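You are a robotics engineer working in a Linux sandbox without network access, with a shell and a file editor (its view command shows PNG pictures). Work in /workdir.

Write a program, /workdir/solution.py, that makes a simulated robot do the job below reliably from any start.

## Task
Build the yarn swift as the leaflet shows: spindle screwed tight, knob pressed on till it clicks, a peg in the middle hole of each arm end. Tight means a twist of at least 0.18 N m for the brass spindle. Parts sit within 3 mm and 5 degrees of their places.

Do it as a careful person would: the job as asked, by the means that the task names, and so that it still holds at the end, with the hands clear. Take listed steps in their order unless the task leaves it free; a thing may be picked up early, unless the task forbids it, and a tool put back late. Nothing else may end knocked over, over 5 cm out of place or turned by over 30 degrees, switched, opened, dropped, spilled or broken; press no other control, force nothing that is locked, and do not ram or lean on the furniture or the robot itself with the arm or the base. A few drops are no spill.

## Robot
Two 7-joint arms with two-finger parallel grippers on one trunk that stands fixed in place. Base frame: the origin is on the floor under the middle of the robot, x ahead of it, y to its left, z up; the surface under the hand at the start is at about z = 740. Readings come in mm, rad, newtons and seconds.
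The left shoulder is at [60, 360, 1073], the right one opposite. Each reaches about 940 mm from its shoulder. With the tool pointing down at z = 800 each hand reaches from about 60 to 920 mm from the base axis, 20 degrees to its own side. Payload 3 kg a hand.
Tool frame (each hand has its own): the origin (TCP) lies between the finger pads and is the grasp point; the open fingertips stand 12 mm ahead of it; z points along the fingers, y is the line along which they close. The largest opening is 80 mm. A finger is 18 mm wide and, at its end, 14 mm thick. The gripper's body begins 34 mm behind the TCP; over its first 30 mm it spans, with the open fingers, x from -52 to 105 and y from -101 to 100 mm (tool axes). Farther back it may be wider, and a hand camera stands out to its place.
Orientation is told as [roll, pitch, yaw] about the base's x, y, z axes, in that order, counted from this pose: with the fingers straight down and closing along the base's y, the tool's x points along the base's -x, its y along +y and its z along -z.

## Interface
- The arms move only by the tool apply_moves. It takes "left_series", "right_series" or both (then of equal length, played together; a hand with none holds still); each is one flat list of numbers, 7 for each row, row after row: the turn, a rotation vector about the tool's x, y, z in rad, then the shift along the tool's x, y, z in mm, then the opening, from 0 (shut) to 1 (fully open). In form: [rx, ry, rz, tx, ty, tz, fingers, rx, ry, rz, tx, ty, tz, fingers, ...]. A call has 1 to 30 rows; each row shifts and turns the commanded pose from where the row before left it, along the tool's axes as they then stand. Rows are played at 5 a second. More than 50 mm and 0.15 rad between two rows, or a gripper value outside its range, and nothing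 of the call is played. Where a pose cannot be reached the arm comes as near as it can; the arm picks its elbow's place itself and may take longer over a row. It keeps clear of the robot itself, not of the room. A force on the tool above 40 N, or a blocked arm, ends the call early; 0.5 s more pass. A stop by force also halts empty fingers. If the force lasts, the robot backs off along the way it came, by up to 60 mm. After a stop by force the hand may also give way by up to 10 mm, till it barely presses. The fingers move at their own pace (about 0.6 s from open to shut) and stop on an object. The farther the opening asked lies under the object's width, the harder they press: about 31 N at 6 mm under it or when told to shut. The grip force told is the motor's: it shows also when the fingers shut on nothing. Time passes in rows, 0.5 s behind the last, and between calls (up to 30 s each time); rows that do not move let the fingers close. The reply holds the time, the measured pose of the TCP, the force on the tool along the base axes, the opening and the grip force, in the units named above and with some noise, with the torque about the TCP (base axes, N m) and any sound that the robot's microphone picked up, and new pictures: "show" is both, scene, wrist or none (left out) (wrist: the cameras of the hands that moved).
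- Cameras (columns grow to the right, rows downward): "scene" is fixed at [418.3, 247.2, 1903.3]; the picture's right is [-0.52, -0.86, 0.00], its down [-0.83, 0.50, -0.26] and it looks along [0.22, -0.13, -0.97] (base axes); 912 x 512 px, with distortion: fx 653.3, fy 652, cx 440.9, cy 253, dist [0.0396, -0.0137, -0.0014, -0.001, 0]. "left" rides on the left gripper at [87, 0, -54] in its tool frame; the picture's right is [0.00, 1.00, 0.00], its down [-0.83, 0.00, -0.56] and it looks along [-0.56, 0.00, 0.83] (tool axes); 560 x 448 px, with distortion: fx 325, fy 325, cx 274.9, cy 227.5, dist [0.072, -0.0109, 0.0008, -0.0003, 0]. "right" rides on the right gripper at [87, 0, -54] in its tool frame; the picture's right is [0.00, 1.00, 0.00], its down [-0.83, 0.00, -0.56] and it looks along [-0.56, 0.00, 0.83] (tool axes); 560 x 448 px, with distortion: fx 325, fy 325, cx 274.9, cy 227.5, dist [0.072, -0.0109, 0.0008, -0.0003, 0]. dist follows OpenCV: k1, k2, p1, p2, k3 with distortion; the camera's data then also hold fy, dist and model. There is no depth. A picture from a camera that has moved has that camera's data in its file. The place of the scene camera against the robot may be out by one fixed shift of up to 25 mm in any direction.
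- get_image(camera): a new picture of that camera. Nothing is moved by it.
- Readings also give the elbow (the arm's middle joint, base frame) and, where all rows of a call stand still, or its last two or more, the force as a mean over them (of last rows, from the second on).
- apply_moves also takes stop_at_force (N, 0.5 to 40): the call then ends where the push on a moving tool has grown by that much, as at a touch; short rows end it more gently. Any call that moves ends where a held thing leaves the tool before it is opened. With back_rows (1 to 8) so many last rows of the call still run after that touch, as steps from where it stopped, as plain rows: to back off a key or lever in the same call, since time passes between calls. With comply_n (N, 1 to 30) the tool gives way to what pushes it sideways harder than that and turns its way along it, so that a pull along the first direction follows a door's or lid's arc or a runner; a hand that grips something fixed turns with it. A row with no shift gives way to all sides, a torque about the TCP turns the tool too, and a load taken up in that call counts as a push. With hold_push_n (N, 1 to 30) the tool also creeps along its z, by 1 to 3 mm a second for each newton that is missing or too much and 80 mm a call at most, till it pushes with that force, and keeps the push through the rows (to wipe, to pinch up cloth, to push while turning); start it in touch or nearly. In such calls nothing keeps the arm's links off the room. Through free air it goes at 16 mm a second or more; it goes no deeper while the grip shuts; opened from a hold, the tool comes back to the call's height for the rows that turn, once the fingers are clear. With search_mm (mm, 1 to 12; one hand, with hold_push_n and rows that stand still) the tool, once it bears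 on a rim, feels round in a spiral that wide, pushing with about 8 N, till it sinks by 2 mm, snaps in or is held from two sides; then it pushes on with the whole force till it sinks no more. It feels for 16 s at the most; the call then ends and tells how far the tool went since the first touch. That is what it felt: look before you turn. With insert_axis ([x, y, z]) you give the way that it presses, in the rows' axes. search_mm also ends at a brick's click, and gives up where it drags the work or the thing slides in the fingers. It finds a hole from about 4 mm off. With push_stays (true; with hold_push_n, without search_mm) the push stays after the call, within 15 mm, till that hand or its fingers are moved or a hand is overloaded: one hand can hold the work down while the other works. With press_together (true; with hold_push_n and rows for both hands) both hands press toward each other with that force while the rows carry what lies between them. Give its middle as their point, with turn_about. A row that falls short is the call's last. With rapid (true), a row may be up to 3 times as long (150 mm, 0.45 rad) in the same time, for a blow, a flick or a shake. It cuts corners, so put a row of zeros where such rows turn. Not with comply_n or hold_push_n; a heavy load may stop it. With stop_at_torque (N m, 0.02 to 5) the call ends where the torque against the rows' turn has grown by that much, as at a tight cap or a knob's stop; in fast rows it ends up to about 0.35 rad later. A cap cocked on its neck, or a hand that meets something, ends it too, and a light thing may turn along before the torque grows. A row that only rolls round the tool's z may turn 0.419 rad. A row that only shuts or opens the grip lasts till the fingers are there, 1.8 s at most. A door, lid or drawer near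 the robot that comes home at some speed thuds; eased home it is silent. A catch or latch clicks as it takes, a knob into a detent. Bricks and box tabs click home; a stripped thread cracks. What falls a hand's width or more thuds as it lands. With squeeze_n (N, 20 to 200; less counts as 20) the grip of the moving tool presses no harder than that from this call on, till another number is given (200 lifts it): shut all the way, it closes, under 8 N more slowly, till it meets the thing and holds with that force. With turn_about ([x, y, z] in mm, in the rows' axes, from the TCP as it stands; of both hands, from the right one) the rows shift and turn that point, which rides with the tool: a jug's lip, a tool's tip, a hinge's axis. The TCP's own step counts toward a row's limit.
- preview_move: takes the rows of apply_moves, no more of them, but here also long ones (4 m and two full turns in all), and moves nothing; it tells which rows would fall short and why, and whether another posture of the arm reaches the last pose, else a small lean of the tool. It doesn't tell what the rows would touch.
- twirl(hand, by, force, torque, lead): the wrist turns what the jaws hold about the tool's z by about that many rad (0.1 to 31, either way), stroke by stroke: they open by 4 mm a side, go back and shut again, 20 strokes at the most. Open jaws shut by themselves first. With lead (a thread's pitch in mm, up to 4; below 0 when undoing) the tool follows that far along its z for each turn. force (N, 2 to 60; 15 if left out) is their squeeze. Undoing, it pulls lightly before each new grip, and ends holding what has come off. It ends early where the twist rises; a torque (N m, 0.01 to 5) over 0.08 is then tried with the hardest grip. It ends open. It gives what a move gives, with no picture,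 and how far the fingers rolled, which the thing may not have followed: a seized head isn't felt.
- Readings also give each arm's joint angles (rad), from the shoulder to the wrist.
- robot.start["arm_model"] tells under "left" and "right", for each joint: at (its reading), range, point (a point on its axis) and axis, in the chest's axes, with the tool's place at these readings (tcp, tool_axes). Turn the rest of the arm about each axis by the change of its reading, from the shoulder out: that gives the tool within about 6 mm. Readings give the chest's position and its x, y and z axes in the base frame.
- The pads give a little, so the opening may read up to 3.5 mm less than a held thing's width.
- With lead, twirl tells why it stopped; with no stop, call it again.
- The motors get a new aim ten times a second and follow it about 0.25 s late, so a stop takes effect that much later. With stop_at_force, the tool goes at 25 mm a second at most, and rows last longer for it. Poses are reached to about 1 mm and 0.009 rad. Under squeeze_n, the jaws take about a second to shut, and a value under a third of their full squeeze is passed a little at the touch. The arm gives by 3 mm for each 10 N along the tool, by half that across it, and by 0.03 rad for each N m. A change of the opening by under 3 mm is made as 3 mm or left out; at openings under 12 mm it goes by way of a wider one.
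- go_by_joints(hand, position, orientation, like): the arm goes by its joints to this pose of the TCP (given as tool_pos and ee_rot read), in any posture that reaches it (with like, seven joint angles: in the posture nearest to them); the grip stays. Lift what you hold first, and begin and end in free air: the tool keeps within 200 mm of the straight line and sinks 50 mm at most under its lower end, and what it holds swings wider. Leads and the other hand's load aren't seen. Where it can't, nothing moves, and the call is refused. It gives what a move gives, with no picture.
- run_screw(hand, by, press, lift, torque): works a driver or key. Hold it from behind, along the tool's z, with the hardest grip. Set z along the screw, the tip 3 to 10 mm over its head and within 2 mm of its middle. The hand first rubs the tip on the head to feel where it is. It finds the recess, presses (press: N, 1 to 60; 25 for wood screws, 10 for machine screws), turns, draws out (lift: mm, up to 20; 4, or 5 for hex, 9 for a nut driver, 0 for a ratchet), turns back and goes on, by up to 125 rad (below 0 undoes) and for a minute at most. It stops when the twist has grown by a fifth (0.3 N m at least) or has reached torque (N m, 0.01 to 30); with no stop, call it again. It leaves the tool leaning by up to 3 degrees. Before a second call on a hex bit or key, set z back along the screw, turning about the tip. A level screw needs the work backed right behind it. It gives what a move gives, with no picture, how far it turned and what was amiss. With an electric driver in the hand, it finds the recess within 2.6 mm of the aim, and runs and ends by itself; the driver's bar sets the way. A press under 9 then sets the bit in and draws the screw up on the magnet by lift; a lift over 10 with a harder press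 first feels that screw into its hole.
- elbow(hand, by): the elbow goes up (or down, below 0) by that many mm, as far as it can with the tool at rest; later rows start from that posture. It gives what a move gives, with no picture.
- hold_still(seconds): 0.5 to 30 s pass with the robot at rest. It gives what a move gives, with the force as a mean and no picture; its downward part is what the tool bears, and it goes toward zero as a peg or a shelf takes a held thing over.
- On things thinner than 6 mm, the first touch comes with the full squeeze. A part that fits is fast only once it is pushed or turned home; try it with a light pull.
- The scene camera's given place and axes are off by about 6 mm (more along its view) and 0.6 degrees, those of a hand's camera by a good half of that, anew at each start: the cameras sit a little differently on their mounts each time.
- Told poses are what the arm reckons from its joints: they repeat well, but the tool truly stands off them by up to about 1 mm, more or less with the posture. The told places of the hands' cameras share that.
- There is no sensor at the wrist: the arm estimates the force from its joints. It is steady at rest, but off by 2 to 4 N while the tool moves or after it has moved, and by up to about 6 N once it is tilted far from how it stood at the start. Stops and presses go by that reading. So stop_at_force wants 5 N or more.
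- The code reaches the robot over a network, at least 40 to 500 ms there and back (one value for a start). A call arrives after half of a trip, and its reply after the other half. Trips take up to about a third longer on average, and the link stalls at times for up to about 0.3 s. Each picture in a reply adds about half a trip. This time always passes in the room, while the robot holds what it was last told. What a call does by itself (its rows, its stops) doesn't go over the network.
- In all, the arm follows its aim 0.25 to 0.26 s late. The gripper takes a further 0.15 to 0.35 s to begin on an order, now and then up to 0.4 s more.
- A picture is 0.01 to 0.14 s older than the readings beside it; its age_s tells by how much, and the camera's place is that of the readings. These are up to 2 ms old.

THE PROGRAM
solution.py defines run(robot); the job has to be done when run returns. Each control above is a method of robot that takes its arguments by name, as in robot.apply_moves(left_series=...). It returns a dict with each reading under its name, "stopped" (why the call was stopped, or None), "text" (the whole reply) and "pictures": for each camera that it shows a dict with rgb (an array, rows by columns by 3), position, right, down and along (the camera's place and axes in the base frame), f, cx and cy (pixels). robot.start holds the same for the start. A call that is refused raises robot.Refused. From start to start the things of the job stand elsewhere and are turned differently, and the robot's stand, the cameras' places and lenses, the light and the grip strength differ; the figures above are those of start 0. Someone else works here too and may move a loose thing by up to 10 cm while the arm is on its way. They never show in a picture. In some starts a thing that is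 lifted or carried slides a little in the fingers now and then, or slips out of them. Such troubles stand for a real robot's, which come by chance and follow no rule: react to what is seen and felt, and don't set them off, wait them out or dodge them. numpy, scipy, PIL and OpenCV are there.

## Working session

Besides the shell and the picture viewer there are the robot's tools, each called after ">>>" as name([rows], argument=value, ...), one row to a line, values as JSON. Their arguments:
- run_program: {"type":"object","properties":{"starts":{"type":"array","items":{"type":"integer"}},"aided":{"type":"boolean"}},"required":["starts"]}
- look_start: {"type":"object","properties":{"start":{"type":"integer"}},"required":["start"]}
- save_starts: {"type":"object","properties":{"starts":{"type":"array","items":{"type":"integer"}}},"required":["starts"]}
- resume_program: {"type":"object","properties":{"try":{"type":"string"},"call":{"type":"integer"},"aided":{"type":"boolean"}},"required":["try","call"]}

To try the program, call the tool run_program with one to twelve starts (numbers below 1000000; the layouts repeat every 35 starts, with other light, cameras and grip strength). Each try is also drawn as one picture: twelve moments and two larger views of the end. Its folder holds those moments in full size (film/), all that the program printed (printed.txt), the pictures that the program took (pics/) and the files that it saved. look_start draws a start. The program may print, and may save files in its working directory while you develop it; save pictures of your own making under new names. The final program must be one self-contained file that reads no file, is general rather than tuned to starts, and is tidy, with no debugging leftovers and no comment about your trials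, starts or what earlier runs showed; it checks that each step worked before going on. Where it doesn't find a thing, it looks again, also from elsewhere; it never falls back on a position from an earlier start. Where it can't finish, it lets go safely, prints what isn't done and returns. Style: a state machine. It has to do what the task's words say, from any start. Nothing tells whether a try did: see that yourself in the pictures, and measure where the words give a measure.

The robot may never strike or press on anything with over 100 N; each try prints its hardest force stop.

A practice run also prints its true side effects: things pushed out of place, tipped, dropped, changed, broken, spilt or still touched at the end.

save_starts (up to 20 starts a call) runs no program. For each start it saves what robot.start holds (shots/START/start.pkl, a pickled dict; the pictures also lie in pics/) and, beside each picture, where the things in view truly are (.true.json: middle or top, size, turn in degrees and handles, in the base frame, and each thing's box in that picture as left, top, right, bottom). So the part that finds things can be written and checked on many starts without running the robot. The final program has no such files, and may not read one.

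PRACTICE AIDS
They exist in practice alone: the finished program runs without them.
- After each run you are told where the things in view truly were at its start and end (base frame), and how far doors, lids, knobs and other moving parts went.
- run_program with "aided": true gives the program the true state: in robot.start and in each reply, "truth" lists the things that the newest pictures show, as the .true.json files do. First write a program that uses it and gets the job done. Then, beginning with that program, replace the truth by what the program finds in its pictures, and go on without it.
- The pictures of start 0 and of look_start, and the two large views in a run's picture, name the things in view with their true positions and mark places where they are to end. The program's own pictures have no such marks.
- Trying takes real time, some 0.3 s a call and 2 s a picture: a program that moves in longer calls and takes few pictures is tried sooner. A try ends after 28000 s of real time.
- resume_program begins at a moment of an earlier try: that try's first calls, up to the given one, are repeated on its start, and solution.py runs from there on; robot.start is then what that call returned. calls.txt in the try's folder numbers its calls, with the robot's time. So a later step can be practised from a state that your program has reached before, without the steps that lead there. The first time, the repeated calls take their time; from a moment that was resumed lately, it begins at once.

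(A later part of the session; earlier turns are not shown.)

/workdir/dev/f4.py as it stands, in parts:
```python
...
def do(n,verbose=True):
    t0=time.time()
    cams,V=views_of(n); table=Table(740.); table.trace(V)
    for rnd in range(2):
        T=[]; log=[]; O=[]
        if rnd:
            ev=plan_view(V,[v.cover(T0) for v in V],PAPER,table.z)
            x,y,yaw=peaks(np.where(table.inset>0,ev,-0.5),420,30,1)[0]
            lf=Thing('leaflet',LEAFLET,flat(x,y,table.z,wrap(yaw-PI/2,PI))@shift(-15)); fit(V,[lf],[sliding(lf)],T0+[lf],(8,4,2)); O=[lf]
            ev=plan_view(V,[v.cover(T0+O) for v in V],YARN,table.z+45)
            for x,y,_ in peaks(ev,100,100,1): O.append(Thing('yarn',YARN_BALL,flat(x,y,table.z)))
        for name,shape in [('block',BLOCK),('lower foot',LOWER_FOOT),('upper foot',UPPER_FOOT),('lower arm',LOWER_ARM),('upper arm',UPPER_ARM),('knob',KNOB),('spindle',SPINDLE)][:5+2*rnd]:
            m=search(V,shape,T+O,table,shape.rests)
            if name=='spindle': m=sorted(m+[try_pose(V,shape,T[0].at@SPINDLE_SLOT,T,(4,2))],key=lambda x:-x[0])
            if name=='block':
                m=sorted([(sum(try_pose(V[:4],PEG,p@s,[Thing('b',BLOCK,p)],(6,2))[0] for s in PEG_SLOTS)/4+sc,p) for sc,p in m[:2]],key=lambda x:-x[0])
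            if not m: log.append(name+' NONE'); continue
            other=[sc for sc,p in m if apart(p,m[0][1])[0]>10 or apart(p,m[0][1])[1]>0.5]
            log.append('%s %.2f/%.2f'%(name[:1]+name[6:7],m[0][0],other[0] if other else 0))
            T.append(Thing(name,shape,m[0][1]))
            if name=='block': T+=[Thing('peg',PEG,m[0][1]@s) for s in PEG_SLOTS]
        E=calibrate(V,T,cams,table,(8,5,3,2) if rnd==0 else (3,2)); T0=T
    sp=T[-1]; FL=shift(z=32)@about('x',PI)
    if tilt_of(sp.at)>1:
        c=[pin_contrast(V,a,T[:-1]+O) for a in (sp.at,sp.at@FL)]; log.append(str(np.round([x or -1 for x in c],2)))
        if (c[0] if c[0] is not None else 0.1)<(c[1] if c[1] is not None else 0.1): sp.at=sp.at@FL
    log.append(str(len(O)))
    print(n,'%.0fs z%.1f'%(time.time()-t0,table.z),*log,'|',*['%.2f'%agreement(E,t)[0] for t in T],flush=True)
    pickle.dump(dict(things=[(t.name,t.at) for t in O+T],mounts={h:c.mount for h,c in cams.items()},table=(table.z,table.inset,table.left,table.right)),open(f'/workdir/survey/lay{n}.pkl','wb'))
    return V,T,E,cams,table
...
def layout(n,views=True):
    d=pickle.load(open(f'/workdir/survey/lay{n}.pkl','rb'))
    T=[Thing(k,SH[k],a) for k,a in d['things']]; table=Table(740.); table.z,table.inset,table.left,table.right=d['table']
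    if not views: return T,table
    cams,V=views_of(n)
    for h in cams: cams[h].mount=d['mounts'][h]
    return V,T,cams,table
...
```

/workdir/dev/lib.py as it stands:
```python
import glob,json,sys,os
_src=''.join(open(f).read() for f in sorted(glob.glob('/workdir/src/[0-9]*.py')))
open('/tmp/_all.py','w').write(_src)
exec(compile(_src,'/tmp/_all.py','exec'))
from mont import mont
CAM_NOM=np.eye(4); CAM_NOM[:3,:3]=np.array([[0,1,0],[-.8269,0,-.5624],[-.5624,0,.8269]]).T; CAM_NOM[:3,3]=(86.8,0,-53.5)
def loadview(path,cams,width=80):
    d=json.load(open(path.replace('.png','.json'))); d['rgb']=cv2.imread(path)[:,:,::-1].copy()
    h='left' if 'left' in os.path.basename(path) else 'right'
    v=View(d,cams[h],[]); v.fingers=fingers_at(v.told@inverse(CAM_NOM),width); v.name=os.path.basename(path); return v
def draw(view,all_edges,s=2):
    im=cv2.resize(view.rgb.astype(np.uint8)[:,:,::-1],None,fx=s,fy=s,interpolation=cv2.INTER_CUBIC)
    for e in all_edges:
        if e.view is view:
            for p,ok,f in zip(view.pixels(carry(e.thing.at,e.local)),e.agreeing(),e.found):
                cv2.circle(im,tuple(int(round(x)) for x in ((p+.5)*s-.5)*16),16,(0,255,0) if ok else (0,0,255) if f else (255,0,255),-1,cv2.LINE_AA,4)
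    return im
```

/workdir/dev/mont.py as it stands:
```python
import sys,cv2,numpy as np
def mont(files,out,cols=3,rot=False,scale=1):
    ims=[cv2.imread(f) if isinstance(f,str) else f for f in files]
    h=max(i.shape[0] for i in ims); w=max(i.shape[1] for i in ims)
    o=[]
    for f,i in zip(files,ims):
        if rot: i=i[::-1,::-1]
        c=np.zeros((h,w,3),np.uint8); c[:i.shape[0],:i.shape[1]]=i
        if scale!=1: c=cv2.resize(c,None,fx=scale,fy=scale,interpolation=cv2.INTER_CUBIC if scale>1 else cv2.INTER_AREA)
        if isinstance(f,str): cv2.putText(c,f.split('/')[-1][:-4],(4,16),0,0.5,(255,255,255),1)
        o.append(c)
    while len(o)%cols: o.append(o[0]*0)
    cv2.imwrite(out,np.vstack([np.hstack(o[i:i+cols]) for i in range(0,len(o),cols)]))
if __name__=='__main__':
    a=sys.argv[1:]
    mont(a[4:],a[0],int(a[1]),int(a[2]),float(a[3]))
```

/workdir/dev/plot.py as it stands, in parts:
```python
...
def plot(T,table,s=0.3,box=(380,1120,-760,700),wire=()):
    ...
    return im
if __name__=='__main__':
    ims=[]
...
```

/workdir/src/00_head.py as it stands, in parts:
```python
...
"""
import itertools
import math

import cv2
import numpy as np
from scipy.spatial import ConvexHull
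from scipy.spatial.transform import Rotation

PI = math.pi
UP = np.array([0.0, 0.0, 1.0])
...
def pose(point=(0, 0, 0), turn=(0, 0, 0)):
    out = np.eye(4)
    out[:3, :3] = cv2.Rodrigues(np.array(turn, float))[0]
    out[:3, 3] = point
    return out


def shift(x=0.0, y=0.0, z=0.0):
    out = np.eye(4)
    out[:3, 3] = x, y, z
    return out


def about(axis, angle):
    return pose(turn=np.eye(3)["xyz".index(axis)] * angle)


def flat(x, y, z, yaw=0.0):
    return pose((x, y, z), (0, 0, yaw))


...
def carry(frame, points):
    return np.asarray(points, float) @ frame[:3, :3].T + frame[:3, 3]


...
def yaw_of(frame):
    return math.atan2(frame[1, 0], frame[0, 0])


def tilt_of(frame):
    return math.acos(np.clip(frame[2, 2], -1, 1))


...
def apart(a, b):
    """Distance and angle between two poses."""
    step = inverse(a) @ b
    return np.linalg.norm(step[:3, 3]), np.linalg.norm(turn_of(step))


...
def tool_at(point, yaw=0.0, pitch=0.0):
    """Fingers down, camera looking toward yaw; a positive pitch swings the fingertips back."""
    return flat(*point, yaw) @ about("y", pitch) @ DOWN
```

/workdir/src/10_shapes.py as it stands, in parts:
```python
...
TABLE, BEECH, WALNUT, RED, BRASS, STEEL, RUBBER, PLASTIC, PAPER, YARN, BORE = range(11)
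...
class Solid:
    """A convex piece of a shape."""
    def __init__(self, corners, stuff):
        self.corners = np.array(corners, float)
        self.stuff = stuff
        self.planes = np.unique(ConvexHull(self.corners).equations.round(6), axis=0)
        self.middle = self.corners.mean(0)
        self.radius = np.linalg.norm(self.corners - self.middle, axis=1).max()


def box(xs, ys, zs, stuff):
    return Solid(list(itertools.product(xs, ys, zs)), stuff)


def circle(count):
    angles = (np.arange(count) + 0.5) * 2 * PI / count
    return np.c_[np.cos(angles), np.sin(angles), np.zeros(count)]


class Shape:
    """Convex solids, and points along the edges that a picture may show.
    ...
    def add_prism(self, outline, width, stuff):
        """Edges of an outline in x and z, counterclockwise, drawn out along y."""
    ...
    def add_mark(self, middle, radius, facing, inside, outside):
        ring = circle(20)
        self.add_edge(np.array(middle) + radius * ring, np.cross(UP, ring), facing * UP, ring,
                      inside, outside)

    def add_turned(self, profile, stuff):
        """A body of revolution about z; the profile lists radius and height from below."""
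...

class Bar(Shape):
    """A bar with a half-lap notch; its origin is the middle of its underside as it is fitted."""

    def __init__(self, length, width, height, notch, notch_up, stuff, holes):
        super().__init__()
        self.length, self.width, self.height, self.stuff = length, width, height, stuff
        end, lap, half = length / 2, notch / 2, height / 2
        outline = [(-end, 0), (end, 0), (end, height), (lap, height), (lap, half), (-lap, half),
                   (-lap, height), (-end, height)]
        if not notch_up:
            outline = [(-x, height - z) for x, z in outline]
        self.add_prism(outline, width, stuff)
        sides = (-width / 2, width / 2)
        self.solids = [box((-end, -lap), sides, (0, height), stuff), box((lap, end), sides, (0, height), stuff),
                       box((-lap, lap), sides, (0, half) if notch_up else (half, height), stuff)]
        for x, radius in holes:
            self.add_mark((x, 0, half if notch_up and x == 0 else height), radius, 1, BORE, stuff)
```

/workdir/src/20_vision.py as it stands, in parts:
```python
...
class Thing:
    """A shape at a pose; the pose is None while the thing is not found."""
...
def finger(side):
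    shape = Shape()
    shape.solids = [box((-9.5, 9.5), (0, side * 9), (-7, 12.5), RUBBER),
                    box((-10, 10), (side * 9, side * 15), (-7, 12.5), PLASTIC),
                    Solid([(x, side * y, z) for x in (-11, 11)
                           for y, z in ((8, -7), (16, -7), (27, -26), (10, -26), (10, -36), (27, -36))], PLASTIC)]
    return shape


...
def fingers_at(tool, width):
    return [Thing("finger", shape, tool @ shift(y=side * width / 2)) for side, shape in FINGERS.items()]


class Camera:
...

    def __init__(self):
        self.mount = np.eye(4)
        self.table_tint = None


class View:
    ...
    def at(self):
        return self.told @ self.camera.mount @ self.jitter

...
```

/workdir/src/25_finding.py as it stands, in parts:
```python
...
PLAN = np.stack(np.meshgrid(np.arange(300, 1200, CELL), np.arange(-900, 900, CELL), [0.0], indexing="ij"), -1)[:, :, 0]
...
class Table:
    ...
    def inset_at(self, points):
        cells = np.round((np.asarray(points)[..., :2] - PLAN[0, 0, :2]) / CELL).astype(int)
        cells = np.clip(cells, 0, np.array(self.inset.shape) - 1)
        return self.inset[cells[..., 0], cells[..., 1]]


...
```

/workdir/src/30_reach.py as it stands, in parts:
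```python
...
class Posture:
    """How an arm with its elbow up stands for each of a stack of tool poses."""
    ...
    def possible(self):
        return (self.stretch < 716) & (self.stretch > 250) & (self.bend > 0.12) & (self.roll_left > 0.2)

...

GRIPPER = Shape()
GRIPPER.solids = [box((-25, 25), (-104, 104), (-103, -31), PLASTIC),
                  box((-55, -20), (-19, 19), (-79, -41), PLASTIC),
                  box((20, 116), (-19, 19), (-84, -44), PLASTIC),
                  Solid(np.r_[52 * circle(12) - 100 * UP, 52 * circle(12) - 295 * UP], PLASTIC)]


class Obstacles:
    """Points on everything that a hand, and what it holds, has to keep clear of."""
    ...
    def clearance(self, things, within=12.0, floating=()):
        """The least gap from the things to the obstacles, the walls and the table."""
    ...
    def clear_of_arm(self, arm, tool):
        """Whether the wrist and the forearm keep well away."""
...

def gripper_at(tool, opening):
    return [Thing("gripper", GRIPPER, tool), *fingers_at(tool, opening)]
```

View /tmp/a.png

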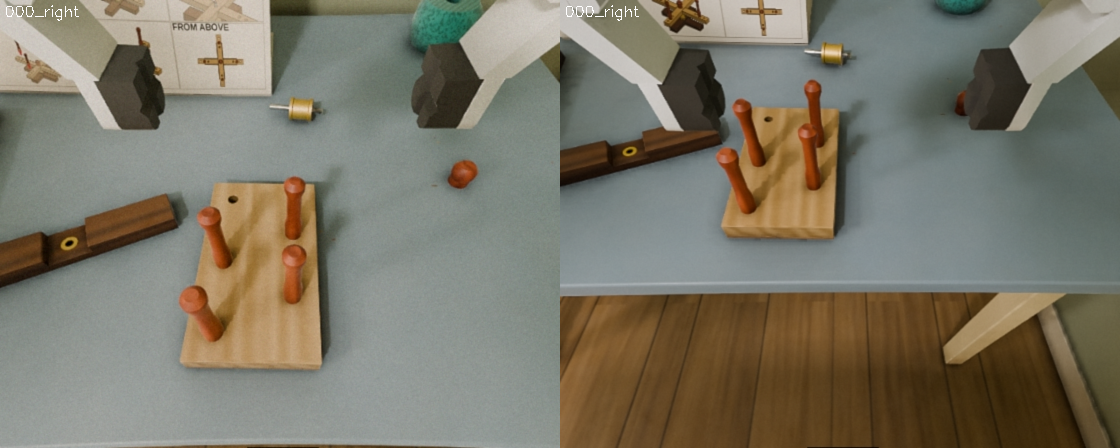

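```bash
cd /workdir; python3 - <<'E'
s=open('src/00_head.py').read()
s=s.replace('import itertools\nimport math\n','import itertools\nimport math\nfrom collections import namedtuple\nfrom functools import cached_property\n')
open('src/00_head.py','w').write(s)
s=open('src/10_shapes.py').read()
s=s.replace('''        self.planes = np.unique(ConvexHull(self.corners).equations.round(6), axis=0)
''','''        hull = ConvexHull(self.corners)
        self.planes = np.unique(hull.equations.round(6), axis=0)
        self.triangles = self.corners[hull.simplices]
''')
s=s.replace('''    def __init__(self):
        self.solids = []
        self.edges = np.zeros((0, 14))
        self.flanks = np.zeros((0, 5))
''','''    def __init__(self, stuff, solids=()):
        self.stuff, self.solids = stuff, list(solids)
        self.edges = np.zeros((0, 14))
        self.flanks = np.zeros((0, 5))
        self.spins, self.rests, self.grasps = np.eye(4)[None], [], []

    @cached_property
    def corners(self):
        return np.vstack([solid.corners for solid in self.solids])

    @cached_property
    def core(self):
        """Points well inside the shape."""
        return np.vstack([solid.middle + share * (solid.corners - solid.middle)
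                          for solid in self.solids for share in (0.3, 0.6)])

    @cached_property
    def skin(self):
        """Points all over the shape's surface."""
        spacing = 20 if self.stuff in (PAPER, PLASTIC) else 6
        points = [self.corners]
        for triangle in np.vstack([solid.triangles for solid in self.solids]):
            count = int(np.linalg.norm(triangle - triangle[[1, 2, 0]], axis=1).max() / spacing * 1.5) + 1
            shares = [(i, j, count - i - j) for i in range(count + 1) for j in range(count + 1 - i)]
            points.append(np.array(shares) @ triangle / count)
        points = np.vstack(points)
        return points[np.unique(np.round(points / spacing), axis=0, return_index=True)[1]]
''')
s=s[:s.index('class Bar(Shape)')].rstrip()+'\n'
open('src/10_shapes.py','w').write(s)
s=open('src/20_vision.py').read()
s=s.replace('''    shape = Shape()
    shape.solids = [box((-9.5, 9.5), (0, side * 9), (-7, 12.5), RUBBER),
                    box((-10, 10), (side * 9, side * 15), (-7, 12.5), PLASTIC),
                    Solid([(x, side * y, z) for x in (-11, 11)
                           for y, z in ((8, -7), (16, -7), (27, -26), (10, -26), (10, -36), (27, -36))], PLASTIC)]
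    return shape
''','''    shank = ((8, -7), (16, -7), (27, -26), (10, -26), (10, -36), (27, -36))
    return Shape(PLASTIC, [box((-9.5, 9.5), (0, side * 9), (-7, 12), RUBBER),
                           box((-9.5, 9.5), (side * 9, side * 14.5), (-7, 12), PLASTIC),
                           Solid([(x, side * y, z) for x in (-11, 11) for y, z in shank], PLASTIC)])
''')
open('src/20_vision.py','w').write(s)
s=open('src/30_reach.py').read()
s=s.replace('''GRIPPER = Shape()
GRIPPER.solids = [box((-25, 25), (-104, 104), (-103, -31), PLASTIC),
                  box((-55, -20), (-19, 19), (-79, -41), PLASTIC),
                  box((20, 116), (-19, 19), (-84, -44), PLASTIC),
                  Solid(np.r_[52 * circle(12) - 100 * UP, 52 * circle(12) - 295 * UP], PLASTIC)]
''','''GRIPPER = Shape(PLASTIC, [box((-25, 25), (-104, 104), (-103, -31), PLASTIC),
                          box((-55, -20), (-19, 19), (-79, -41), PLASTIC),
                          box((20, 116), (-19, 19), (-84, -44), PLASTIC),
                          Solid(np.r_[52 * circle(12) - 100 * UP, 52 * circle(12) - 295 * UP], PLASTIC)])
''').replace('(self.stretch < 716) & (self.stretch > 250) & (self.bend > 0.12) & (self.roll_left > 0.2)','(self.stretch < 717.5) & (self.stretch > 250) & (self.bend > 0.08) & (self.roll_left > 0.2)')
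open('src/30_reach.py','w').write(s)
E
cat > src/15_parts.py <<'E'

# ---------------------------------------------------------------- the parts

# A way to lie on the table: pose, size of the part that a top view shows, yaws worth a try.
Rest = namedtuple("Rest", "at length width height yaws")


class Grasp:
    """The tool's pose on a part; only a firm grasp may fit the part."""

    def __init__(self, tool, width, cost, firm):
        self.tool, self.width, self.cost, self.firm = tool, width, cost, firm


def spins(count):
    return np.array([about("z", 2 * PI * i / count) for i in range(count)])


class Bar(Shape):
    """A bar with a half-lap notch; its origin is the middle of its underside as it is fitted."""

    def __init__(self, length, width, height, notch_up, stuff, holes):
        end, lap, half = length / 2, width / 2 + 0.6, height / 2
        sides = (-width / 2, width / 2)
        super().__init__(stuff, [box((-end, -lap), sides, (0, height), stuff), box((lap, end), sides, (0, height), stuff),
                                 box((-lap, lap), sides, (0, half) if notch_up else (half, height), stuff)])
        outline = [(-end, 0), (end, 0), (end, height), (lap, height), (lap, half), (-lap, half),
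                   (-lap, height), (-end, height)]
        self.add_prism(outline if notch_up else [(-x, height - z) for x, z in outline], width, stuff)
        for x, radius in holes:
            self.add_mark((x, 0, half if notch_up and x == 0 else height), radius, 1, BORE, stuff)
        self.spins = spins(2)
        self.rests = [Rest(np.eye(4), length, width, height, 1)]
        for offset, lean in itertools.product((0, *np.arange(lap + 13, end - 10, 18)), (0, 12, -12, 24, -24, 36, -36)):
            tips = 12 * math.cos(math.radians(lean)) + 9.5 * abs(math.sin(math.radians(lean)))
            for x in {offset, -offset}:
                cost = abs(offset - lap - 13) / 10 + (x < 0) * 0.5 + abs(lean) / 8
                self.grasps.append(Grasp(tool_at((x, 0, tips + 2.5), 0, math.radians(lean)), width, cost, offset < lap + 35))


class Turned(Shape):
    """A body of revolution about z."""

    def __init__(self, stuff, *sections):
        super().__init__(stuff)
        for profile, own_stuff in sections:
            self.add_turned(profile, own_stuff)
        self.spins = spins(24)

    def add_grasps(self, z, width, cost, firm, leans, back=0.0):
        """Grasps across the axis at height z; each lean is from the axis, in degrees, with its cost."""
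        for lean, extra in leans.items():
            for angle in {lean, -lean}:
                tool = tool_at((0, 0, z), 0, math.radians(angle)) @ shift(z=-back)
                self.grasps.append(Grasp(tool, width, cost + extra, firm))


LYING = about("y", PI / 2)
END_FOR_END = shift(z=32) @ about("x", PI)

LOWER_FOOT = Bar(220, 40, 20, True, WALNUT, [])
LOWER_FOOT.add_mark((0, 0, 10), 8.1, 1, BRASS, WALNUT)
LOWER_FOOT.add_mark((0, 0, 10), 4, 1, BORE, BRASS)
UPPER_FOOT = Bar(220, 40, 20, False, WALNUT, [(0, 4.7)])
ARM_HOLES = [(0, 4.4)] + [(side * x, 5.3) for side in (1, -1) for x in (85, 110, 135)]
LOWER_ARM = Bar(310, 32, 18, True, BEECH, ARM_HOLES)
UPPER_ARM = Bar(310, 32, 18, False, BEECH, ARM_HOLES)

SPINDLE = Turned(BRASS, ([(3.8, -15.5), (3.8, 0)], STEEL),
                 ([(15.7, 0), (15.7, 4), (14, 4), (14, 28), (15.7, 28), (15.7, 32)], BRASS),
                 ([(3.9, 32), (3.9, 62.5)], STEEL))
SPINDLE.rests = [Rest(shift(-16, 0, 15.7) @ LYING, 32, 31, 31, 8)]
SPINDLE.add_grasps(48, 7.8, 0, True, {0: 0, 15: 1, 30: 1, 45: 1, 60: 1, 75: 1}, back=3)
SPINDLE.add_grasps(52, 7.8, 3, False, {45: 1, 60: 1, 90: 0, 105: 1, 120: 2}, back=6)
SPINDLE.add_grasps(16, 28, 0, False, {90: 0})
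SPINDLE.add_grasps(16, 31.4, 2, False, {45: 2, 60: 1, 75: 0, 105: 0, 120: 1, 135: 2}, back=4)
SPINDLE.grasps += [Grasp(shift(z=16) @ about("x", side * PI / 2) @ shift(z=-back), 32, cost, False)
                   for side in (1, -1) for back, cost in ((18, 2), (21.5, 6))]

KNOB = Turned(RED, ([(11.2, 0), (11.2, 9.4), (12.5, 9.4), (14.1, 20.8), (8.9, 28.5)], RED))
KNOB.rests = [Rest(np.eye(4), 26, 26, 28, 1), Rest(shift(-14, 0, 11.1) @ about("y", 1.43), 28, 26, 26, 8),
              Rest(shift(z=28.5) @ about("y", PI), 26, 26, 28, 1)]
KNOB.add_grasps(17, 28, 0, True, {0: 0})
KNOB.add_grasps(18, 28, 0, True, {15: 2, 30: 5, 45: 8, 60: 9, 75: 10}, back=3)
KNOB.add_grasps(19, 28, 3, False, {45: 3, 135: 3, 150: 1, 165: 1}, back=7)

PEG = Turned(RED, ([(4.85, -16), (4.85, 0), (9, 0), (9, 19), (7, 30), (7, 64), (10, 78.5), (5.8, 84.3)], RED))
PEG.rests = [Rest(shift(-40, 0, 9) @ about("y", 1.557), 88, 17, 18, 2)]
PEG.add_grasps(57, 14, 0, True, {0: 0, 15: 2, 30: 4, 45: 6})
PEG.add_grasps(47, 14, 5, True, {60: 1, 75: 0, 90: 1}, back=8)

BLOCK = Shape(BEECH, [box((-100, 100), (-60, 60), (0, 24), BEECH)])
BLOCK.add_prism([(-100, 0), (100, 0), (100, 24), (-100, 24)], 120, BEECH)
BLOCK.add_mark((75, 35, 24), 5.75, 1, BORE, BEECH)
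BLOCK.rests = [Rest(np.eye(4), 200, 120, 24, 2)]
SPINDLE_SLOT = shift(75, 35, 24)
PEG_SLOTS = [shift(x, y, 24) for x, y in ((-75, 35), (-40, -35), (-5, 35), (30, -35))]

LEAFLET_SIDE = [(0, 0), (200, 0), (140, 300)]
LEAFLET = Shape(PAPER, [Solid([(x, y, z) for x, z in LEAFLET_SIDE for y in (-210, 210)], PAPER)])
LEAFLET.add_prism(LEAFLET_SIDE, 420, PAPER)
LEAFLET.edges = LEAFLET.edges[LEAFLET.edges[:, 0] < LEAFLET.edges[:, 2] * 140 / 300 + 1]
YARN_BALL = Turned(YARN, ([(40, 0), (60, 25), (60, 70), (40, 95)], YARN))
E
cat > src/35_plan.py <<'E'

# ---------------------------------------------------------------- planning grasps

# One way for an arm to have a part in its fingers at some place; gap is the room beside each pad.
Hold = namedtuple("Hold", "cost arm grasp tool gap")
STAGING_COST = 7.0


def holds(arms, shape, at, obstacles, keys=None):
    """The best hold on a shape at a pose for each pair of arm and grasp that has one."""
    found = {}
    for arm in arms:
        grasps = [grasp for grasp in shape.grasps if keys is None or (arm, grasp) in keys]
        if not grasps:
            continue
        tools = at @ shape.spins[None] @ np.array([grasp.tool for grasp in grasps])[:, None]
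        posture = Posture(arm, tools)
        usable = posture.possible().reshape(tools.shape[:2]) & (tools[..., 2, 2] < 0.05) & (abs(tools[..., 2, 1]) < 0.1)
        strain = (posture.strain() + 0.25 * abs(posture.roll)).reshape(usable.shape) + 1 + tools[..., 2, 2]
        for grasp, own_tools, own_usable, own_strain in zip(grasps, tools, usable, strain):
            best = None
            for i in sorted(np.flatnonzero(own_usable), key=own_strain.__getitem__):
                cost = grasp.cost + own_strain[i]
                if best and best.cost <= cost:
                    break
                gap, crowding = obstacles.room(arm, own_tools[i], grasp.width)
                if gap and (not best or cost + crowding < best.cost):
                    best = Hold(cost + crowding, arm, grasp, own_tools[i], gap)
            if best:
                found[arm, grasp] = best
    return found


def best_pair(first, second):
    """The cheapest two holds, one from each place, with the same arm and grasp."""
    pairs = [(hold.cost + second[key].cost - hold.grasp.cost, hold, second[key])
             for key, hold in first.items() if key in second]
    return min(pairs, key=lambda pair: pair[0], default=(np.inf, None, None))


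def open_spots(arms, obstacles, reach, count):
    """Bare spots on the table that the arms reach easily, the roomiest first and well spread."""
    spots = PLAN[::8, ::8].reshape(-1, 3) + obstacles.table.z * UP
    distances = np.array([np.linalg.norm((spots - arm.shoulder)[:, :2], axis=1) for arm in arms])
    keep = (distances.min(0) < 720) & (obstacles.table.inset_at(spots) > 60)
    spots, distances = spots[keep], distances[:, keep]
    room = np.minimum(cKDTree(obstacles.points[:, :2]).query(spots[:, :2])[0], obstacles.table.inset_at(spots))
    merit = np.minimum(room, reach + 60) - 0.15 * np.clip(distances - 680, 0, 200).sum(0)
    chosen = []
    for spot in spots[np.argsort(-merit)]:
        if len(chosen) < count and all(np.linalg.norm(spot - other) > 60 for other in chosen):
            chosen.append(spot)
    return chosen


def stages(arms, shape, obstacles):
    """Poses on the table at which a part may be put down to be gripped anew."""
    for spot in open_spots(arms, obstacles, np.linalg.norm(shape.corners, axis=1).max(), 14):
        for rest in shape.rests[:2]:
            turns = 1 if isinstance(shape, Turned) and tilt_of(rest.at) < 0.1 else 8
            for yaw in np.arange(turns) * (PI if isinstance(shape, Bar) else 2 * PI) / turns:
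                part = Thing("staged", shape, flat(*spot, yaw) @ rest.at)
                on_table = obstacles.table.inset_at(carry(part.at, shape.corners)).min() > 20
                if on_table and obstacles.clearance([part], floating=[part]) > 10:
                    yield part.at


def plan_carry(arms, thing, goal, obstacles, reserved):
    """The first carry on a part's way to its goal: hold at the start, hold at the end, end pose.

    Where no grasp serves at both places, the part goes by way of one or two stages on the table,
    which keep clear of what is reserved as well.
    """
    shape = thing.shape
    at_start = holds(arms, shape, thing.at, obstacles)
    firm = {(arm, grasp) for arm in arms for grasp in shape.grasps if grasp.firm}
    at_goal = holds(arms, shape, goal, obstacles, firm)
    if not at_start or not at_goal:
        return None
    cost, pick, place = best_pair(at_start, at_goal)
    best = cost, pick, place, goal
    floor = min(hold.cost for hold in at_start.values()) + min(hold.cost for hold in at_goal.values()) + STAGING_COST
    halfway = []
    for stage in stages(arms, shape, reserved):
        if best[0] < floor + 2 + len(halfway) / 15:
            break
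        at_stage = holds(arms, shape, stage, obstacles, {*at_start, *at_goal})
        cost, pick, place = best_pair(at_start, at_stage)
        halfway.append((cost, pick, place, stage))
        cost += best_pair(at_stage, at_goal)[0] + STAGING_COST
        if cost < best[0]:
            best = cost, pick, place, stage
    if not np.isfinite(best[0]):
        changed = [way for way in halfway if abs(way[3][2, 2] - thing.at[2, 2]) > 0.5 and way[1]]
        best = min(changed or halfway, key=lambda way: way[0], default=best)
    return best[1:] if np.isfinite(best[0]) else None
E
python3 - <<'E'
s=open('/workdir/src/00_head.py').read()
s=s.replace('from scipy.spatial import ConvexHull\n','from scipy.spatial import ConvexHull, cKDTree\n')
open('/workdir/src/00_head.py','w').write(s)
s=open('/workdir/src/30_reach.py').read()
s=s.replace('''

def gripper_at''','''
    def room(self, arm, tool, width):
        """The widest gap beside each pad that a hand has at a grasp (0: none), and a cost of crowding."""
        body = self.clearance([Thing("gripper", GRIPPER, tool)])
        if body > 1 and self.clear_of_arm(arm, tool):
            for gap, margin, cost in ((10, 5, 0), (6, 3, 0.7), (3.5, 1.5, 2.5), (2, 0.7, 6)):
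                fingers = fingers_at(tool, width + 2 * gap)
                if min(carry(finger.at, finger.shape.corners)[:, 2].min() for finger in fingers) < self.table.z + 1.5:
                    break
                if self.clearance(fingers, margin + 1, fingers) > margin:
                    return gap, cost + (12 - body) / 3
        return 0, np.inf


def gripper_at''')
open('/workdir/src/30_reach.py','w').write(s)
E
cat >> src/35_plan.py <<'E'


def choose_site(arms, foot, others, table):
    """The pose of the lower foot at which the swift has the most room and both arms reach it."""
    points = np.vstack([carry(thing.at, thing.shape.skin) for thing in others])
    low = cKDTree(points[:, :2])
    tall = cKDTree(points[points[:, 2] > table.z + 45][:, :2])
    here = [(*foot.at[:2, 3], yaw_of(foot.at))]
    sites = np.array(here + list(itertools.product(range(440, 760, 15), range(-300, 300, 15), np.arange(12) * PI / 12)))
    middles = sites[:, :2]
    spokes = sites[:, 2, None] + np.arange(4) * PI / 2
    spokes = np.stack([np.cos(spokes), np.sin(spokes)], -1)
    feet = middles[:, None, None] + spokes[:, :, None] * np.array([0, 30, 60, 85, 100])[:, None]
    holes = middles[:, None] + 110 * spokes
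    room = low.query(feet, distance_upper_bound=120)[0].min((1, 2)) - 23
    reach = [np.linalg.norm(middles - arm.shoulder[:2], axis=1) for arm in arms]
    peg_reach = np.linalg.norm(holes - arms[-1].shoulder[:2], axis=2).max(1)
    cost = (np.clip(50 - room, 0, None) / 10 + (room < 8) * 100
            + np.clip(290 - tall.query(middles)[0], 0, None) / 15
            + np.clip(80 - table.inset_at(holes).min(1), 0, None) / 10 + (table.inset_at(holes).min(1) < 12) * 100
            + sum(np.clip(distance - 710, 0, None) for distance in reach) / 15
            + np.clip(peg_reach - 750, 0, None) / 10)
    cost[0] -= 2
    x, y, yaw = sites[cost.argmin()]
    return flat(x, y, table.z, yaw)
E
cat > dev/p1.py <<'E'
from plot import *
class A:
    def __init__(s,n,y,r): s.name=n; s.shoulder=np.array([60,y,1073.]); s.roll_range=np.array(r)
arms=[A('L',360,(-2.077,3.648)),A('R',-360,(-3.648,2.077))]
def desc(h):
    g=h.grasp.tool; return '%s(%.0f,%.0f|w%.0f l%.0f g%.0f c%.0f)'%(h.arm.name,g[0,3],g[2,3],h.grasp.width,np.degrees(math.acos(-h.tool[2,2]-1e-9)),h.gap,h.cost)
def sim(n):
    t0=time.time()
    T,table=layout(n,False); d={t.name:t for t in T}; table.z=740.
    for t in T:
        if t.name!='peg' and t.name!='spindle': t.at[2,3]=740
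    if 'yarn' in d and d['yarn'].at[0,3]<900: T.remove(d['yarn'])
    sp=d['spindle']
    if tilt_of(sp.at)>1: sp.at[2,3]=755.7
    if n==0: sp.at=flat(844,-78,740,np.radians(-95))@SPINDLE.rests[0].at
    if n in(23,): sp.at=sp.at@END_FOR_END@about('z',0)
    site=choose_site(arms,d['lower foot'],[t for t in T if t is not d['lower foot']],table)
    ghosts=[Thing('g',LOWER_ARM,site),Thing('g',LOWER_ARM,site@about('z',PI/2))]
    im=plot(T,table,0.26,(380,1050,-720,680),ghosts)
    goals=[(d['lower foot'],site),(d['upper foot'],site@about('z',PI/2)),(sp,site@shift(z=25)),(d['lower arm'],site@shift(z=52)),(d['upper arm'],site@flat(0,0,52,PI/2)),(d['knob'],site@shift(z=70))]
    goals+=[(p,site@about('z',k*PI/2)@shift(110,0,70)) for k,p in enumerate([t for t in T if t.name=='peg'])]
    log=[]
    for t,g in goals:
        if apart(t.at,g)[0]<1: continue
        for leg in range(4):
            O=[o for o in T if o is not t]
            p=plan_carry(arms,t,g,Obstacles(O,table),Obstacles(O+ghosts,table))
            if p is None: log.append('**FAIL %s %d**'%(t.name,len(holds(arms,t.shape,t.at,Obstacles(O,table))))); break
            if p[2] is not g or max(p[0].cost,p[1].cost)>5 or t is sp: log.append(t.name[0]+t.name[6:7]+':'+desc(p[0])+('>' if p[2] is g else '~')+desc(p[1])[-13:])
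            t.at=p[2]
            if p[2] is g: break
        t.at=g
    print(n,'%.0fs'%(time.time()-t0),*log,flush=True)
    cv2.putText(im,str(n),(3,18),0,0.6,(255,255,255),2); cv2.imwrite(f'/tmp/site{n:02d}.png',im)
if __name__=='__main__':
    for n in sys.argv[1:]: sim(int(n))
E
export OMP_NUM_THREADS=1 OPENBLAS_NUM_THREADS=1; python3 dev/p1.py $(seq 0 17) >/tmp/o1 2>&1 & python3 dev/p1.py $(seq 18 34) > /tmp/o2 2>&1; wait; cat /tmp/o1 /tmp/o2
```

```text
0 2s se:R(0,16|w32 l15 g6 c6)~2 l15 g10 c2) se:R(3,49|w8 l15 g10 c1)>8 l75 g10 c2)
1 1s se:R(0,16|w32 l0 g10 c3)~2 l15 g10 c2) se:R(3,49|w8 l15 g10 c2)>8 l75 g10 c2)
2 1s **FAIL spindle 0**
3 1s se:R(3,49|w8 l15 g10 c3)>8 l75 g10 c2) k:R(2,20|w28 l45 g10 c12)>28 l45 g6 c9)
4 1s se:R(3,49|w8 l15 g10 c3)>8 l75 g10 c3)
5 2s **FAIL upper foot 0** se:R(1,51|w8 l15 g10 c4)>8 l15 g10 c1) la:L(66,14|w32 l0 g10 c7)~32 l0 g10 c5) **FAIL upper arm 0**
6 1s **FAIL spindle 0** **FAIL knob 0**
7 2s se:R(3,49|w8 l15 g10 c4)>8 l75 g10 c3)
8 2s se:R(4,17|w31 l15 g6 c5)~1 l15 g10 c2) se:R(3,49|w8 l15 g10 c1)>8 l75 g10 c3) k:R(1,21|w28 l30 g10 c9)>8 l30 g10 c5)
9 2s se:R(3,49|w8 l15 g10 c3)>8 l75 g10 c3)
10 1s se:R(3,49|w8 l15 g10 c3)>8 l75 g10 c3)
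11 1s **FAIL spindle 0**
12 2s se:R(4,15|w31 l15 g10 c4)~1 l15 g10 c2) se:R(3,49|w8 l15 g10 c2)>8 l75 g10 c3)
13 2s se:R(-6,52|w8 l0 g10 c3)~w8 l0 g10 c3) se:R(3,49|w8 l15 g10 c2)>8 l75 g10 c3)
14 2s se:R(0,16|w28 l0 g10 c0)~28 l0 g10 c0) se:R(-2,50|w8 l45 g10 c3)>8 l45 g10 c2)
15 1s se:R(3,49|w8 l15 g10 c3)>8 l75 g10 c3)
16 2s se:R(0,16|w32 l0 g10 c4)~32 l0 g10 c3) se:R(3,49|w8 l15 g10 c1)>8 l75 g10 c3) k:R(1,21|w28 l30 g10 c7)>8 l30 g10 c6)
17 2s se:R(0,16|w28 l0 g10 c0)~28 l0 g10 c0) se:R(3,49|w8 l15 g10 c1)>8 l75 g10 c3)
18 2s se:R(3,49|w8 l15 g10 c3)>8 l75 g10 c2)
19 2s se:R(0,16|w32 l30 g10 c2)~2 l15 g10 c2) se:R(3,49|w8 l15 g10 c2)>8 l75 g10 c2)
20 2s se:R(-4,15|w31 l15 g10 c5)~1 l15 g10 c3) se:L(3,49|w8 l15 g10 c1)>8 l75 g10 c3)
21 1s **FAIL spindle 0**
22 2s se:R(0,16|w28 l0 g10 c1)~28 l0 g10 c0) se:R(3,49|w8 l15 g10 c1)>8 l75 g10 c3)
23 2s se:R(0,16|w32 l0 g6 c6)~2 l15 g10 c2) se:L(3,49|w8 l15 g10 c2)>8 l75 g10 c2)
24 2s se:R(3,49|w8 l15 g10 c1)>8 l75 g10 c3)
25 2s se:R(3,49|w8 l15 g10 c3)>8 l75 g10 c3)
26 2s se:R(0,16|w32 l15 g10 c2)~2 l15 g10 c2) se:L(3,49|w8 l15 g10 c1)>8 l75 g10 c3)
27 2s se:R(0,16|w32 l0 g6 c5)~2 l15 g10 c2) se:R(3,49|w8 l15 g10 c1)>8 l75 g10 c3)
28 1s **FAIL spindle 0**
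29 1s **FAIL lower foot 0** se:R(-0,51|w8 l0 g10 c0)>w8 l0 g10 c0)
30 1s se:R(3,49|w8 l15 g10 c1)>8 l75 g10 c3)
31 2s se:R(-3,49|w8 l15 g10 c2)~8 l15 g10 c1) se:R(3,49|w8 l15 g10 c2)>8 l75 g10 c3)
32 1s **FAIL spindle 0**
33 2s se:R(0,16|w32 l0 g6 c4)~32 l0 g10 c2) se:R(-2,50|w8 l45 g10 c3)>8 l45 g10 c2)
34 1s se:R(0,16|w32 l0 g4 c8)~2 l15 g10 c2) se:L(3,49|w8 l15 g10 c1)>8 l75 g10 c2)
```

```bash
cd /workdir; cat > dev/p2.py <<'E'
from p1 import *
def why(n,name,skip=()):
    T,table=layout(n,False); d={t.name:t for t in T}; table.z=740.
    t=d[name]; t.at[2,3]=755.7 if name=='spindle' else 740
    O=Obstacles([o for o in T if o is not t and o.name not in skip],table); rows=[]
    for arm in arms:
        for g in t.shape.grasps:
            for s in t.shape.spins:
                tool=t.at@s@g.tool
                if tool[2,2]>0.05 or abs(tool[2,1])>0.1: continue
                p=Posture(arm,tool)
                if p.stretch[0]>735: continue
                F=fingers_at(tool,g.width+7)
                rows.append((arm.name,round(p.stretch[0]),round(p.bend[0],2),round(p.roll_left[0],1),'w%d'%g.width,'l%.0f'%np.degrees(math.acos(-tool[2,2]-1e-9)),'body%.0f'%O.clearance([Thing('g',GRIPPER,tool)]),'arm%d'%O.clear_of_arm(arm,tool),'fing%.1f'%O.clearance(F,6)))
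    rows=[r for r in rows if r[6][4]!='-' and r[3]>0]
    print(n,name,t.at[:2,3].round())
    for r in sorted(rows,key=lambda r:r[1])[:4]: print('   ',*r)
for n in (2,6,11,21,28,32): why(n,'spindle')
why(6,'knob'); why(5,'upper foot'); 
mont([f'/tmp/site{n:02d}.png' for n in range(35)],'/tmp/a.png',5,0)
E
python3 dev/p2.py
```

```text
2 spindle [ 932. -266.]
    R 711 0.46 1.7 w32 l30 body10 arm0 fing6.0
    R 711 0.46 0.9 w32 l30 body12 arm0 fing6.0
    R 713 0.47 1.7 w32 l30 body10 arm0 fing6.0
    R 713 0.47 0.9 w32 l30 body12 arm0 fing6.0
6 spindle [ 896. -234.]
    R 697 0.2 0.4 w32 l45 body6 arm0 fing6.0
    R 699 0.2 0.3 w32 l45 body3 arm0 fing6.0
    R 726 0.82 2.7 w32 l15 body12 arm1 fing6.0
    R 728 0.52 2.1 w31 l45 body9 arm1 fing3.3
11 spindle [ 901. -155.]
    R 718 0.28 1.7 w31 l45 body9 arm0 fing3.3
    R 729 0.59 1.3 w31 l30 body12 arm0 fing4.0
21 spindle [ 884. -358.]
28 spindle [ 954. -390.]
    R 702 0.21 1.9 w7 l45 body3 arm0 fing4.7
    R 703 0.45 1.5 w7 l30 body12 arm0 fing5.8
    R 705 0.22 1.9 w7 l45 body6 arm0 fing2.6
    R 708 0.47 1.4 w7 l30 body12 arm0 fing3.2
32 spindle [ 854. -212.]
    R 698 0.63 0.4 w31 l15 body12 arm1 fing-0.3
    R 700 0.36 0.3 w7 l30 body3 arm0 fing5.8
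    R 732 0.79 0.4 w7 l15 body12 arm1 fing6.0
    R 732 0.79 2.2 w7 l15 body2 arm1 fing6.0
6 knob [ 919. -361.]
    R 700 0.36 0.5 w28 l30 body3 arm0 fing5.5
    R 704 0.4 1.0 w28 l30 body3 arm0 fing5.5
    R 706 0.22 0.3 w28 l45 body4 arm0 fing6.0
    R 708 0.23 0.3 w28 l45 body3 arm0 fing4.9
5 upper foot [670. 481.]
```

View /tmp/a.png

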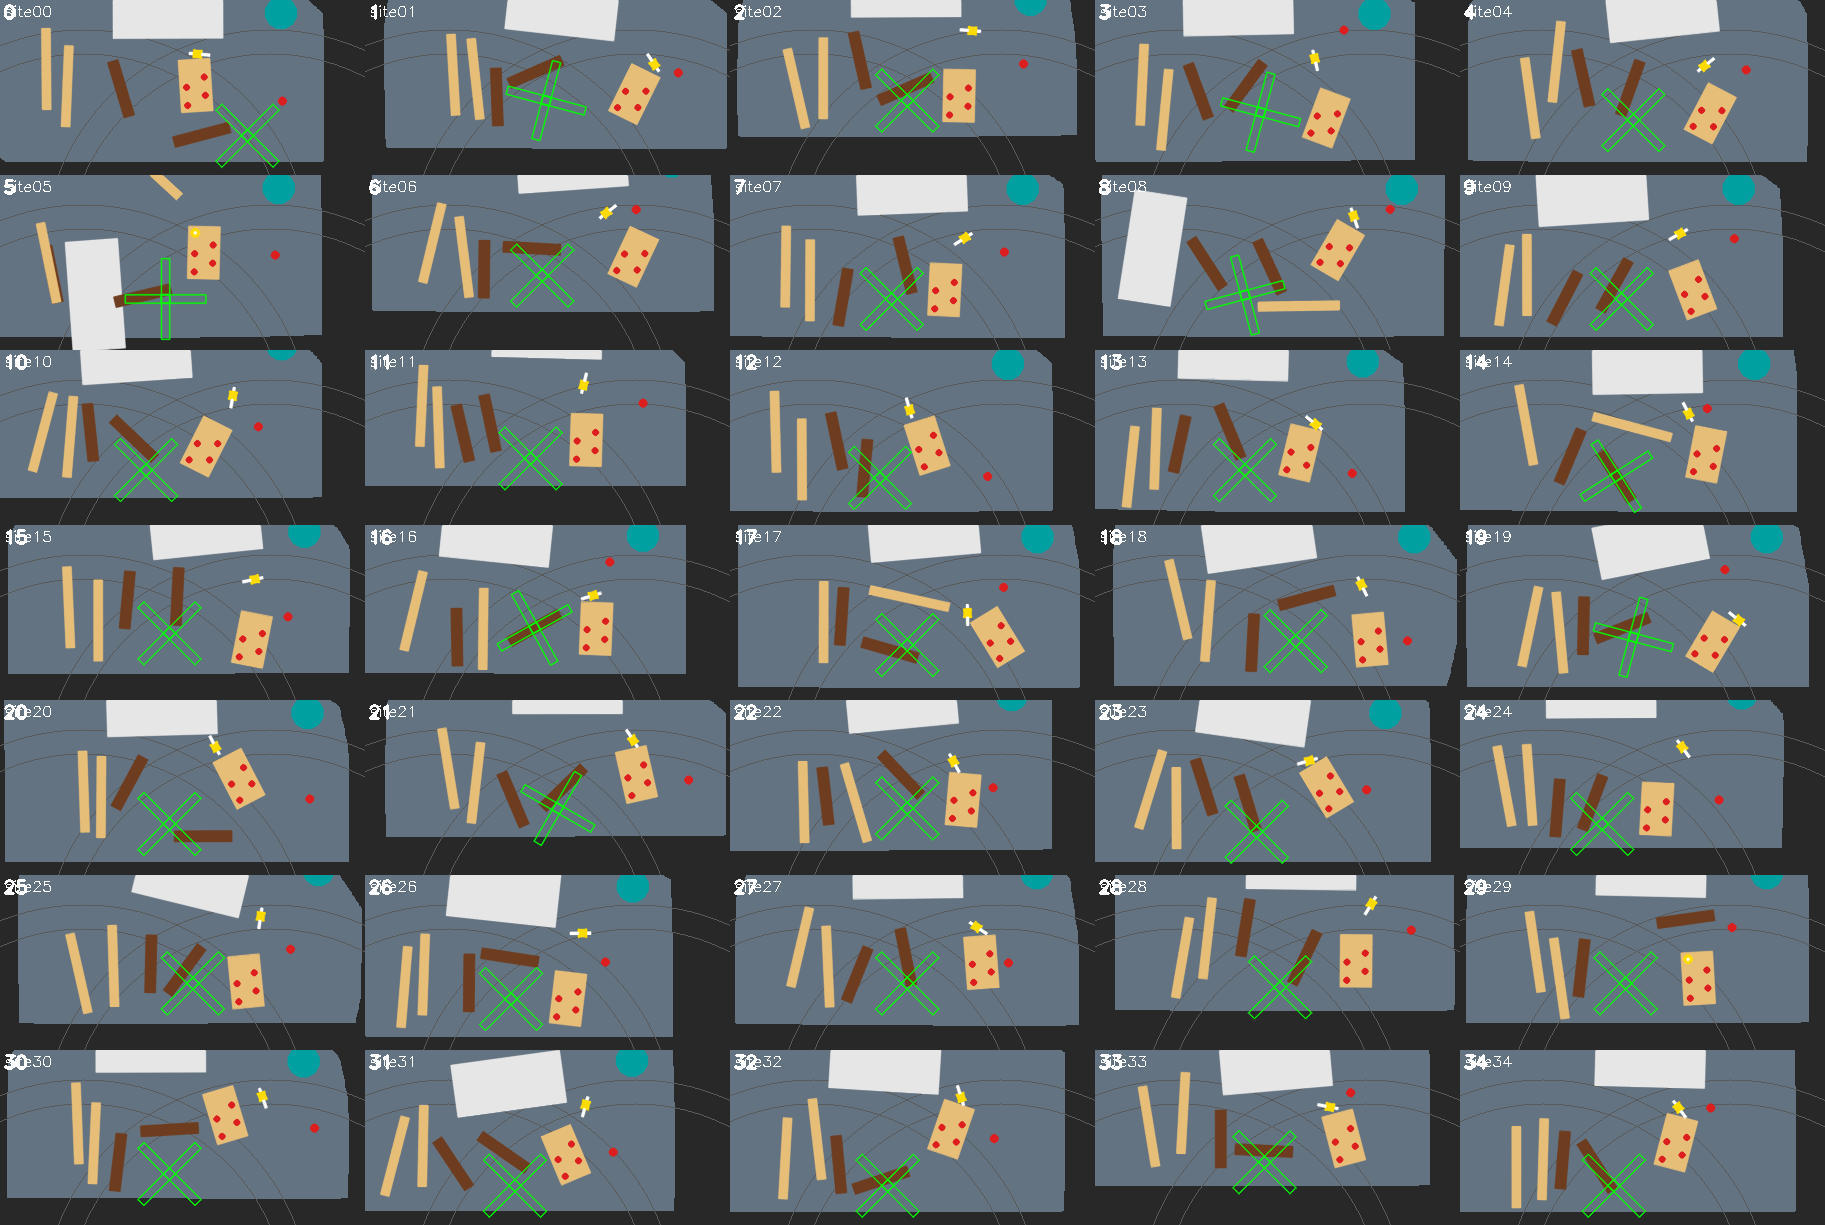

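```bash
cd /workdir; export OMP_NUM_THREADS=1 OPENBLAS_NUM_THREADS=1; python3 dev/f4.py 5 8 0 28 >/tmp/o1 2>&1 & python3 dev/f4.py 1 32 34 21 > /tmp/o2 2>&1; wait; cut -c1-150 /tmp/o1 /tmp/o2
cat > dev/p3.py <<'E'
from p1 import *
def why(n,name):
    T,table=layout(n,False); d={t.name:t for t in T}; table.z=740.
    t=d[name]; t.at[2,3]=755.7 if name=='spindle' else 740
    O=Obstacles([o for o in T if o is not t],table); rows=[]; arm=arms[1]
    S=Turned(RED)
    if name=='spindle':
        S.add_grasps(16,31.4,0,0,{a:0 for a in range(40,141,5)},back=7); S.add_grasps(55,7.8,0,0,{a:0 for a in range(40,141,5)},back=7)
        S.grasps+=[g for g in SPINDLE.grasps if g.width==32]
    else: S.add_grasps(19,28,0,0,{a:0 for a in range(0,51,5)},back=7)
    tall=O.points[O.points[:,2]>800]
    for g in S.grasps:
        for s in spins(72):
            tool=t.at@s@g.tool
            if tool[2,2]>0.05 or abs(tool[2,1])>0.2: continue
            p=Posture(arm,tool)
            if p.stretch[0]>718 or p.roll_left[0]<0.2: continue
            F=fingers_at(tool,g.width+7); b=O.clearance([Thing('g',GRIPPER,tool)]); f=O.clearance(F,6)
            if b<0 or f<1: continue
            rows.append((round(np.linalg.norm(tall-p.wrist,axis=1).min()),round(p.stretch[0]),round(p.roll_left[0],1),'w%d'%g.width,'l%.0f'%np.degrees(math.acos(-tool[2,2]-1e-9)),'roll%.2f'%tool[2,1],'body%.0f'%b,'fing%.1f'%f,p.wrist[0].round()))
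    print(n,name,t.at[:2,3].round())
    for r in sorted(rows,key=lambda r:-r[0])[:2]: print('   ',*r)
for n in (2,6,11,21,28,32): why(n,'spindle')
why(6,'knob')
E
python3 dev/p3.py; ls runs/006_start0/film | head -20
```

```text
5 16s z740.1 b 1.23/0.71 lf 0.91/0.35 uf 0.92/0.12 la 0.88/0.44 ua 0.94/0.06 k 0.92/0.42 se 0.74/0.30 2 | 0.98 0.93 0.90 0.95 0.95 0.96 0.97 0.94 0.98
8 17s z740.6 b 1.44/0.72 lf 0.91/0.37 uf 0.92/0.09 la 0.75/0.63 ua 0.92/0.00 k 0.96/0.93 se 0.63/0.45 [0.05 0.82] 2 | 0.95 0.91 0.90 0.94 0.93 0.95 0.
0 15s z739.2 b 1.39/0.71 lf 0.88/0.32 uf 0.94/0.12 la 0.96/0.45 ua 0.92/0.00 k 0.94/0.52 se 0.34/0.23 [ 0.03 -1.  ] 2 | 0.87 0.86 0.89 0.92 0.92 0.92 
28 15s z740.4 b 1.47/0.85 lf 0.93/0.32 uf 0.86/0.19 la 0.95/0.55 ua 0.94/0.00 k 0.96/0.71 se 0.69/0.65 [0.06 0.63] 1 | 0.99 0.91 0.90 0.91 0.92 1.00 0
1 16s z739.9 b 1.33/0.71 lf 0.98/0.36 uf 0.93/0.16 la 0.95/0.54 ua 0.97/0.14 k 0.96/0.62 se 0.71/0.65 [0.47 0.  ] 1 | 0.95 0.91 0.89 0.88 0.91 0.99 0.
32 15s z740.8 b 1.37/0.77 lf 0.92/0.30 uf 0.88/0.11 la 0.91/0.45 ua 0.94/0.15 k 0.95/0.43 se 0.73/0.55 [-1.    0.53] 1 | 0.96 0.91 0.93 0.96 0.94 0.96
34 15s z740.6 b 1.75/0.78 lf 0.96/0.37 uf 0.91/0.00 la 0.95/0.48 ua 0.95/0.00 k 0.96/0.60 se 0.76/0.66 [-1.    0.02] 1 | 0.96 0.92 0.88 0.90 0.82 0.99
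21 15s z739.4 b 1.68/0.77 lf 0.94/0.31 uf 0.87/0.09 la 0.97/0.57 ua 0.98/0.00 k 0.96/0.65 se 0.75/0.71 [ 0.41 -1.  ] 1 | 0.98 0.83 0.95 0.92 0.92 0.98
2 spindle [ 932. -266.]
    77 711 1.7 w32 l30 roll0.00 body10 fing6.0 [ 747. -268.  913.]
    77 711 0.9 w32 l30 roll-0.00 body12 fing6.0 [ 747. -268.  913.]
6 spindle [ 896. -234.]
    106 715 1.9 w31 l27 roll-0.17 body12 fing1.4 [ 749. -238.  926.]
    106 715 0.7 w31 l27 roll0.17 body10 fing1.4 [ 749. -238.  926.]
11 spindle [ 901. -155.]
    44 717 1.4 w31 l35 roll-0.09 body12 fing3.3 [ 733. -194.  892.]
    43 717 1.5 w31 l40 roll0.00 body12 fing5.8 [ 731. -190.  890.]
21 spindle [ 884. -358.]
28 spindle [ 954. -390.]
    87 715 1.2 w7 l20 roll0.00 body12 fing6.0 [ 762. -341.  934.]
    85 714 1.4 w7 l25 roll0.09 body12 fing5.3 [ 758. -330.  930.]
32 spindle [ 854. -212.]
    110 716 2.3 w31 l14 roll0.17 body7 fing1.1 [ 758. -254.  953.]
    110 716 0.2 w31 l14 roll-0.17 body12 fing1.1 [ 758. -254.  953.]
6 knob [ 919. -361.]
    89 718 0.6 w28 l20 roll0.00 body12 fing6.0 [ 763. -358.  930.]
    89 718 1.9 w28 l20 roll0.00 body3 fing6.0 [ 763. -358.  930.]
00_0s.png
01_12s.png
02_26s.png
03_39s.png
04_51s.png
05_63s.png
06_74s.png
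07_88s.png
08_100s.png
09_115s.png
10_130s.png
11_140s.png
```

```bash
cd /workdir; f=$(ls runs/006_start0/film/*.png); python3 -c "
import cv2,glob
for f in sorted(glob.glob('runs/006_start0/film/*.png'))[:2]: print(f,cv2.imread(f).shape)"; python3 dev/mont.py /tmp/a.png 2 0 1 $(ls runs/006_start0/film/*.png | sed -n '3p;9p') shots/3/pics/000_scene.png shots/7/pics/000_scene.png
```

```text
runs/006_start0/film/00_0s.png (400, 640, 3)
runs/006_start0/film/01_12s.png (400, 640, 3)
```

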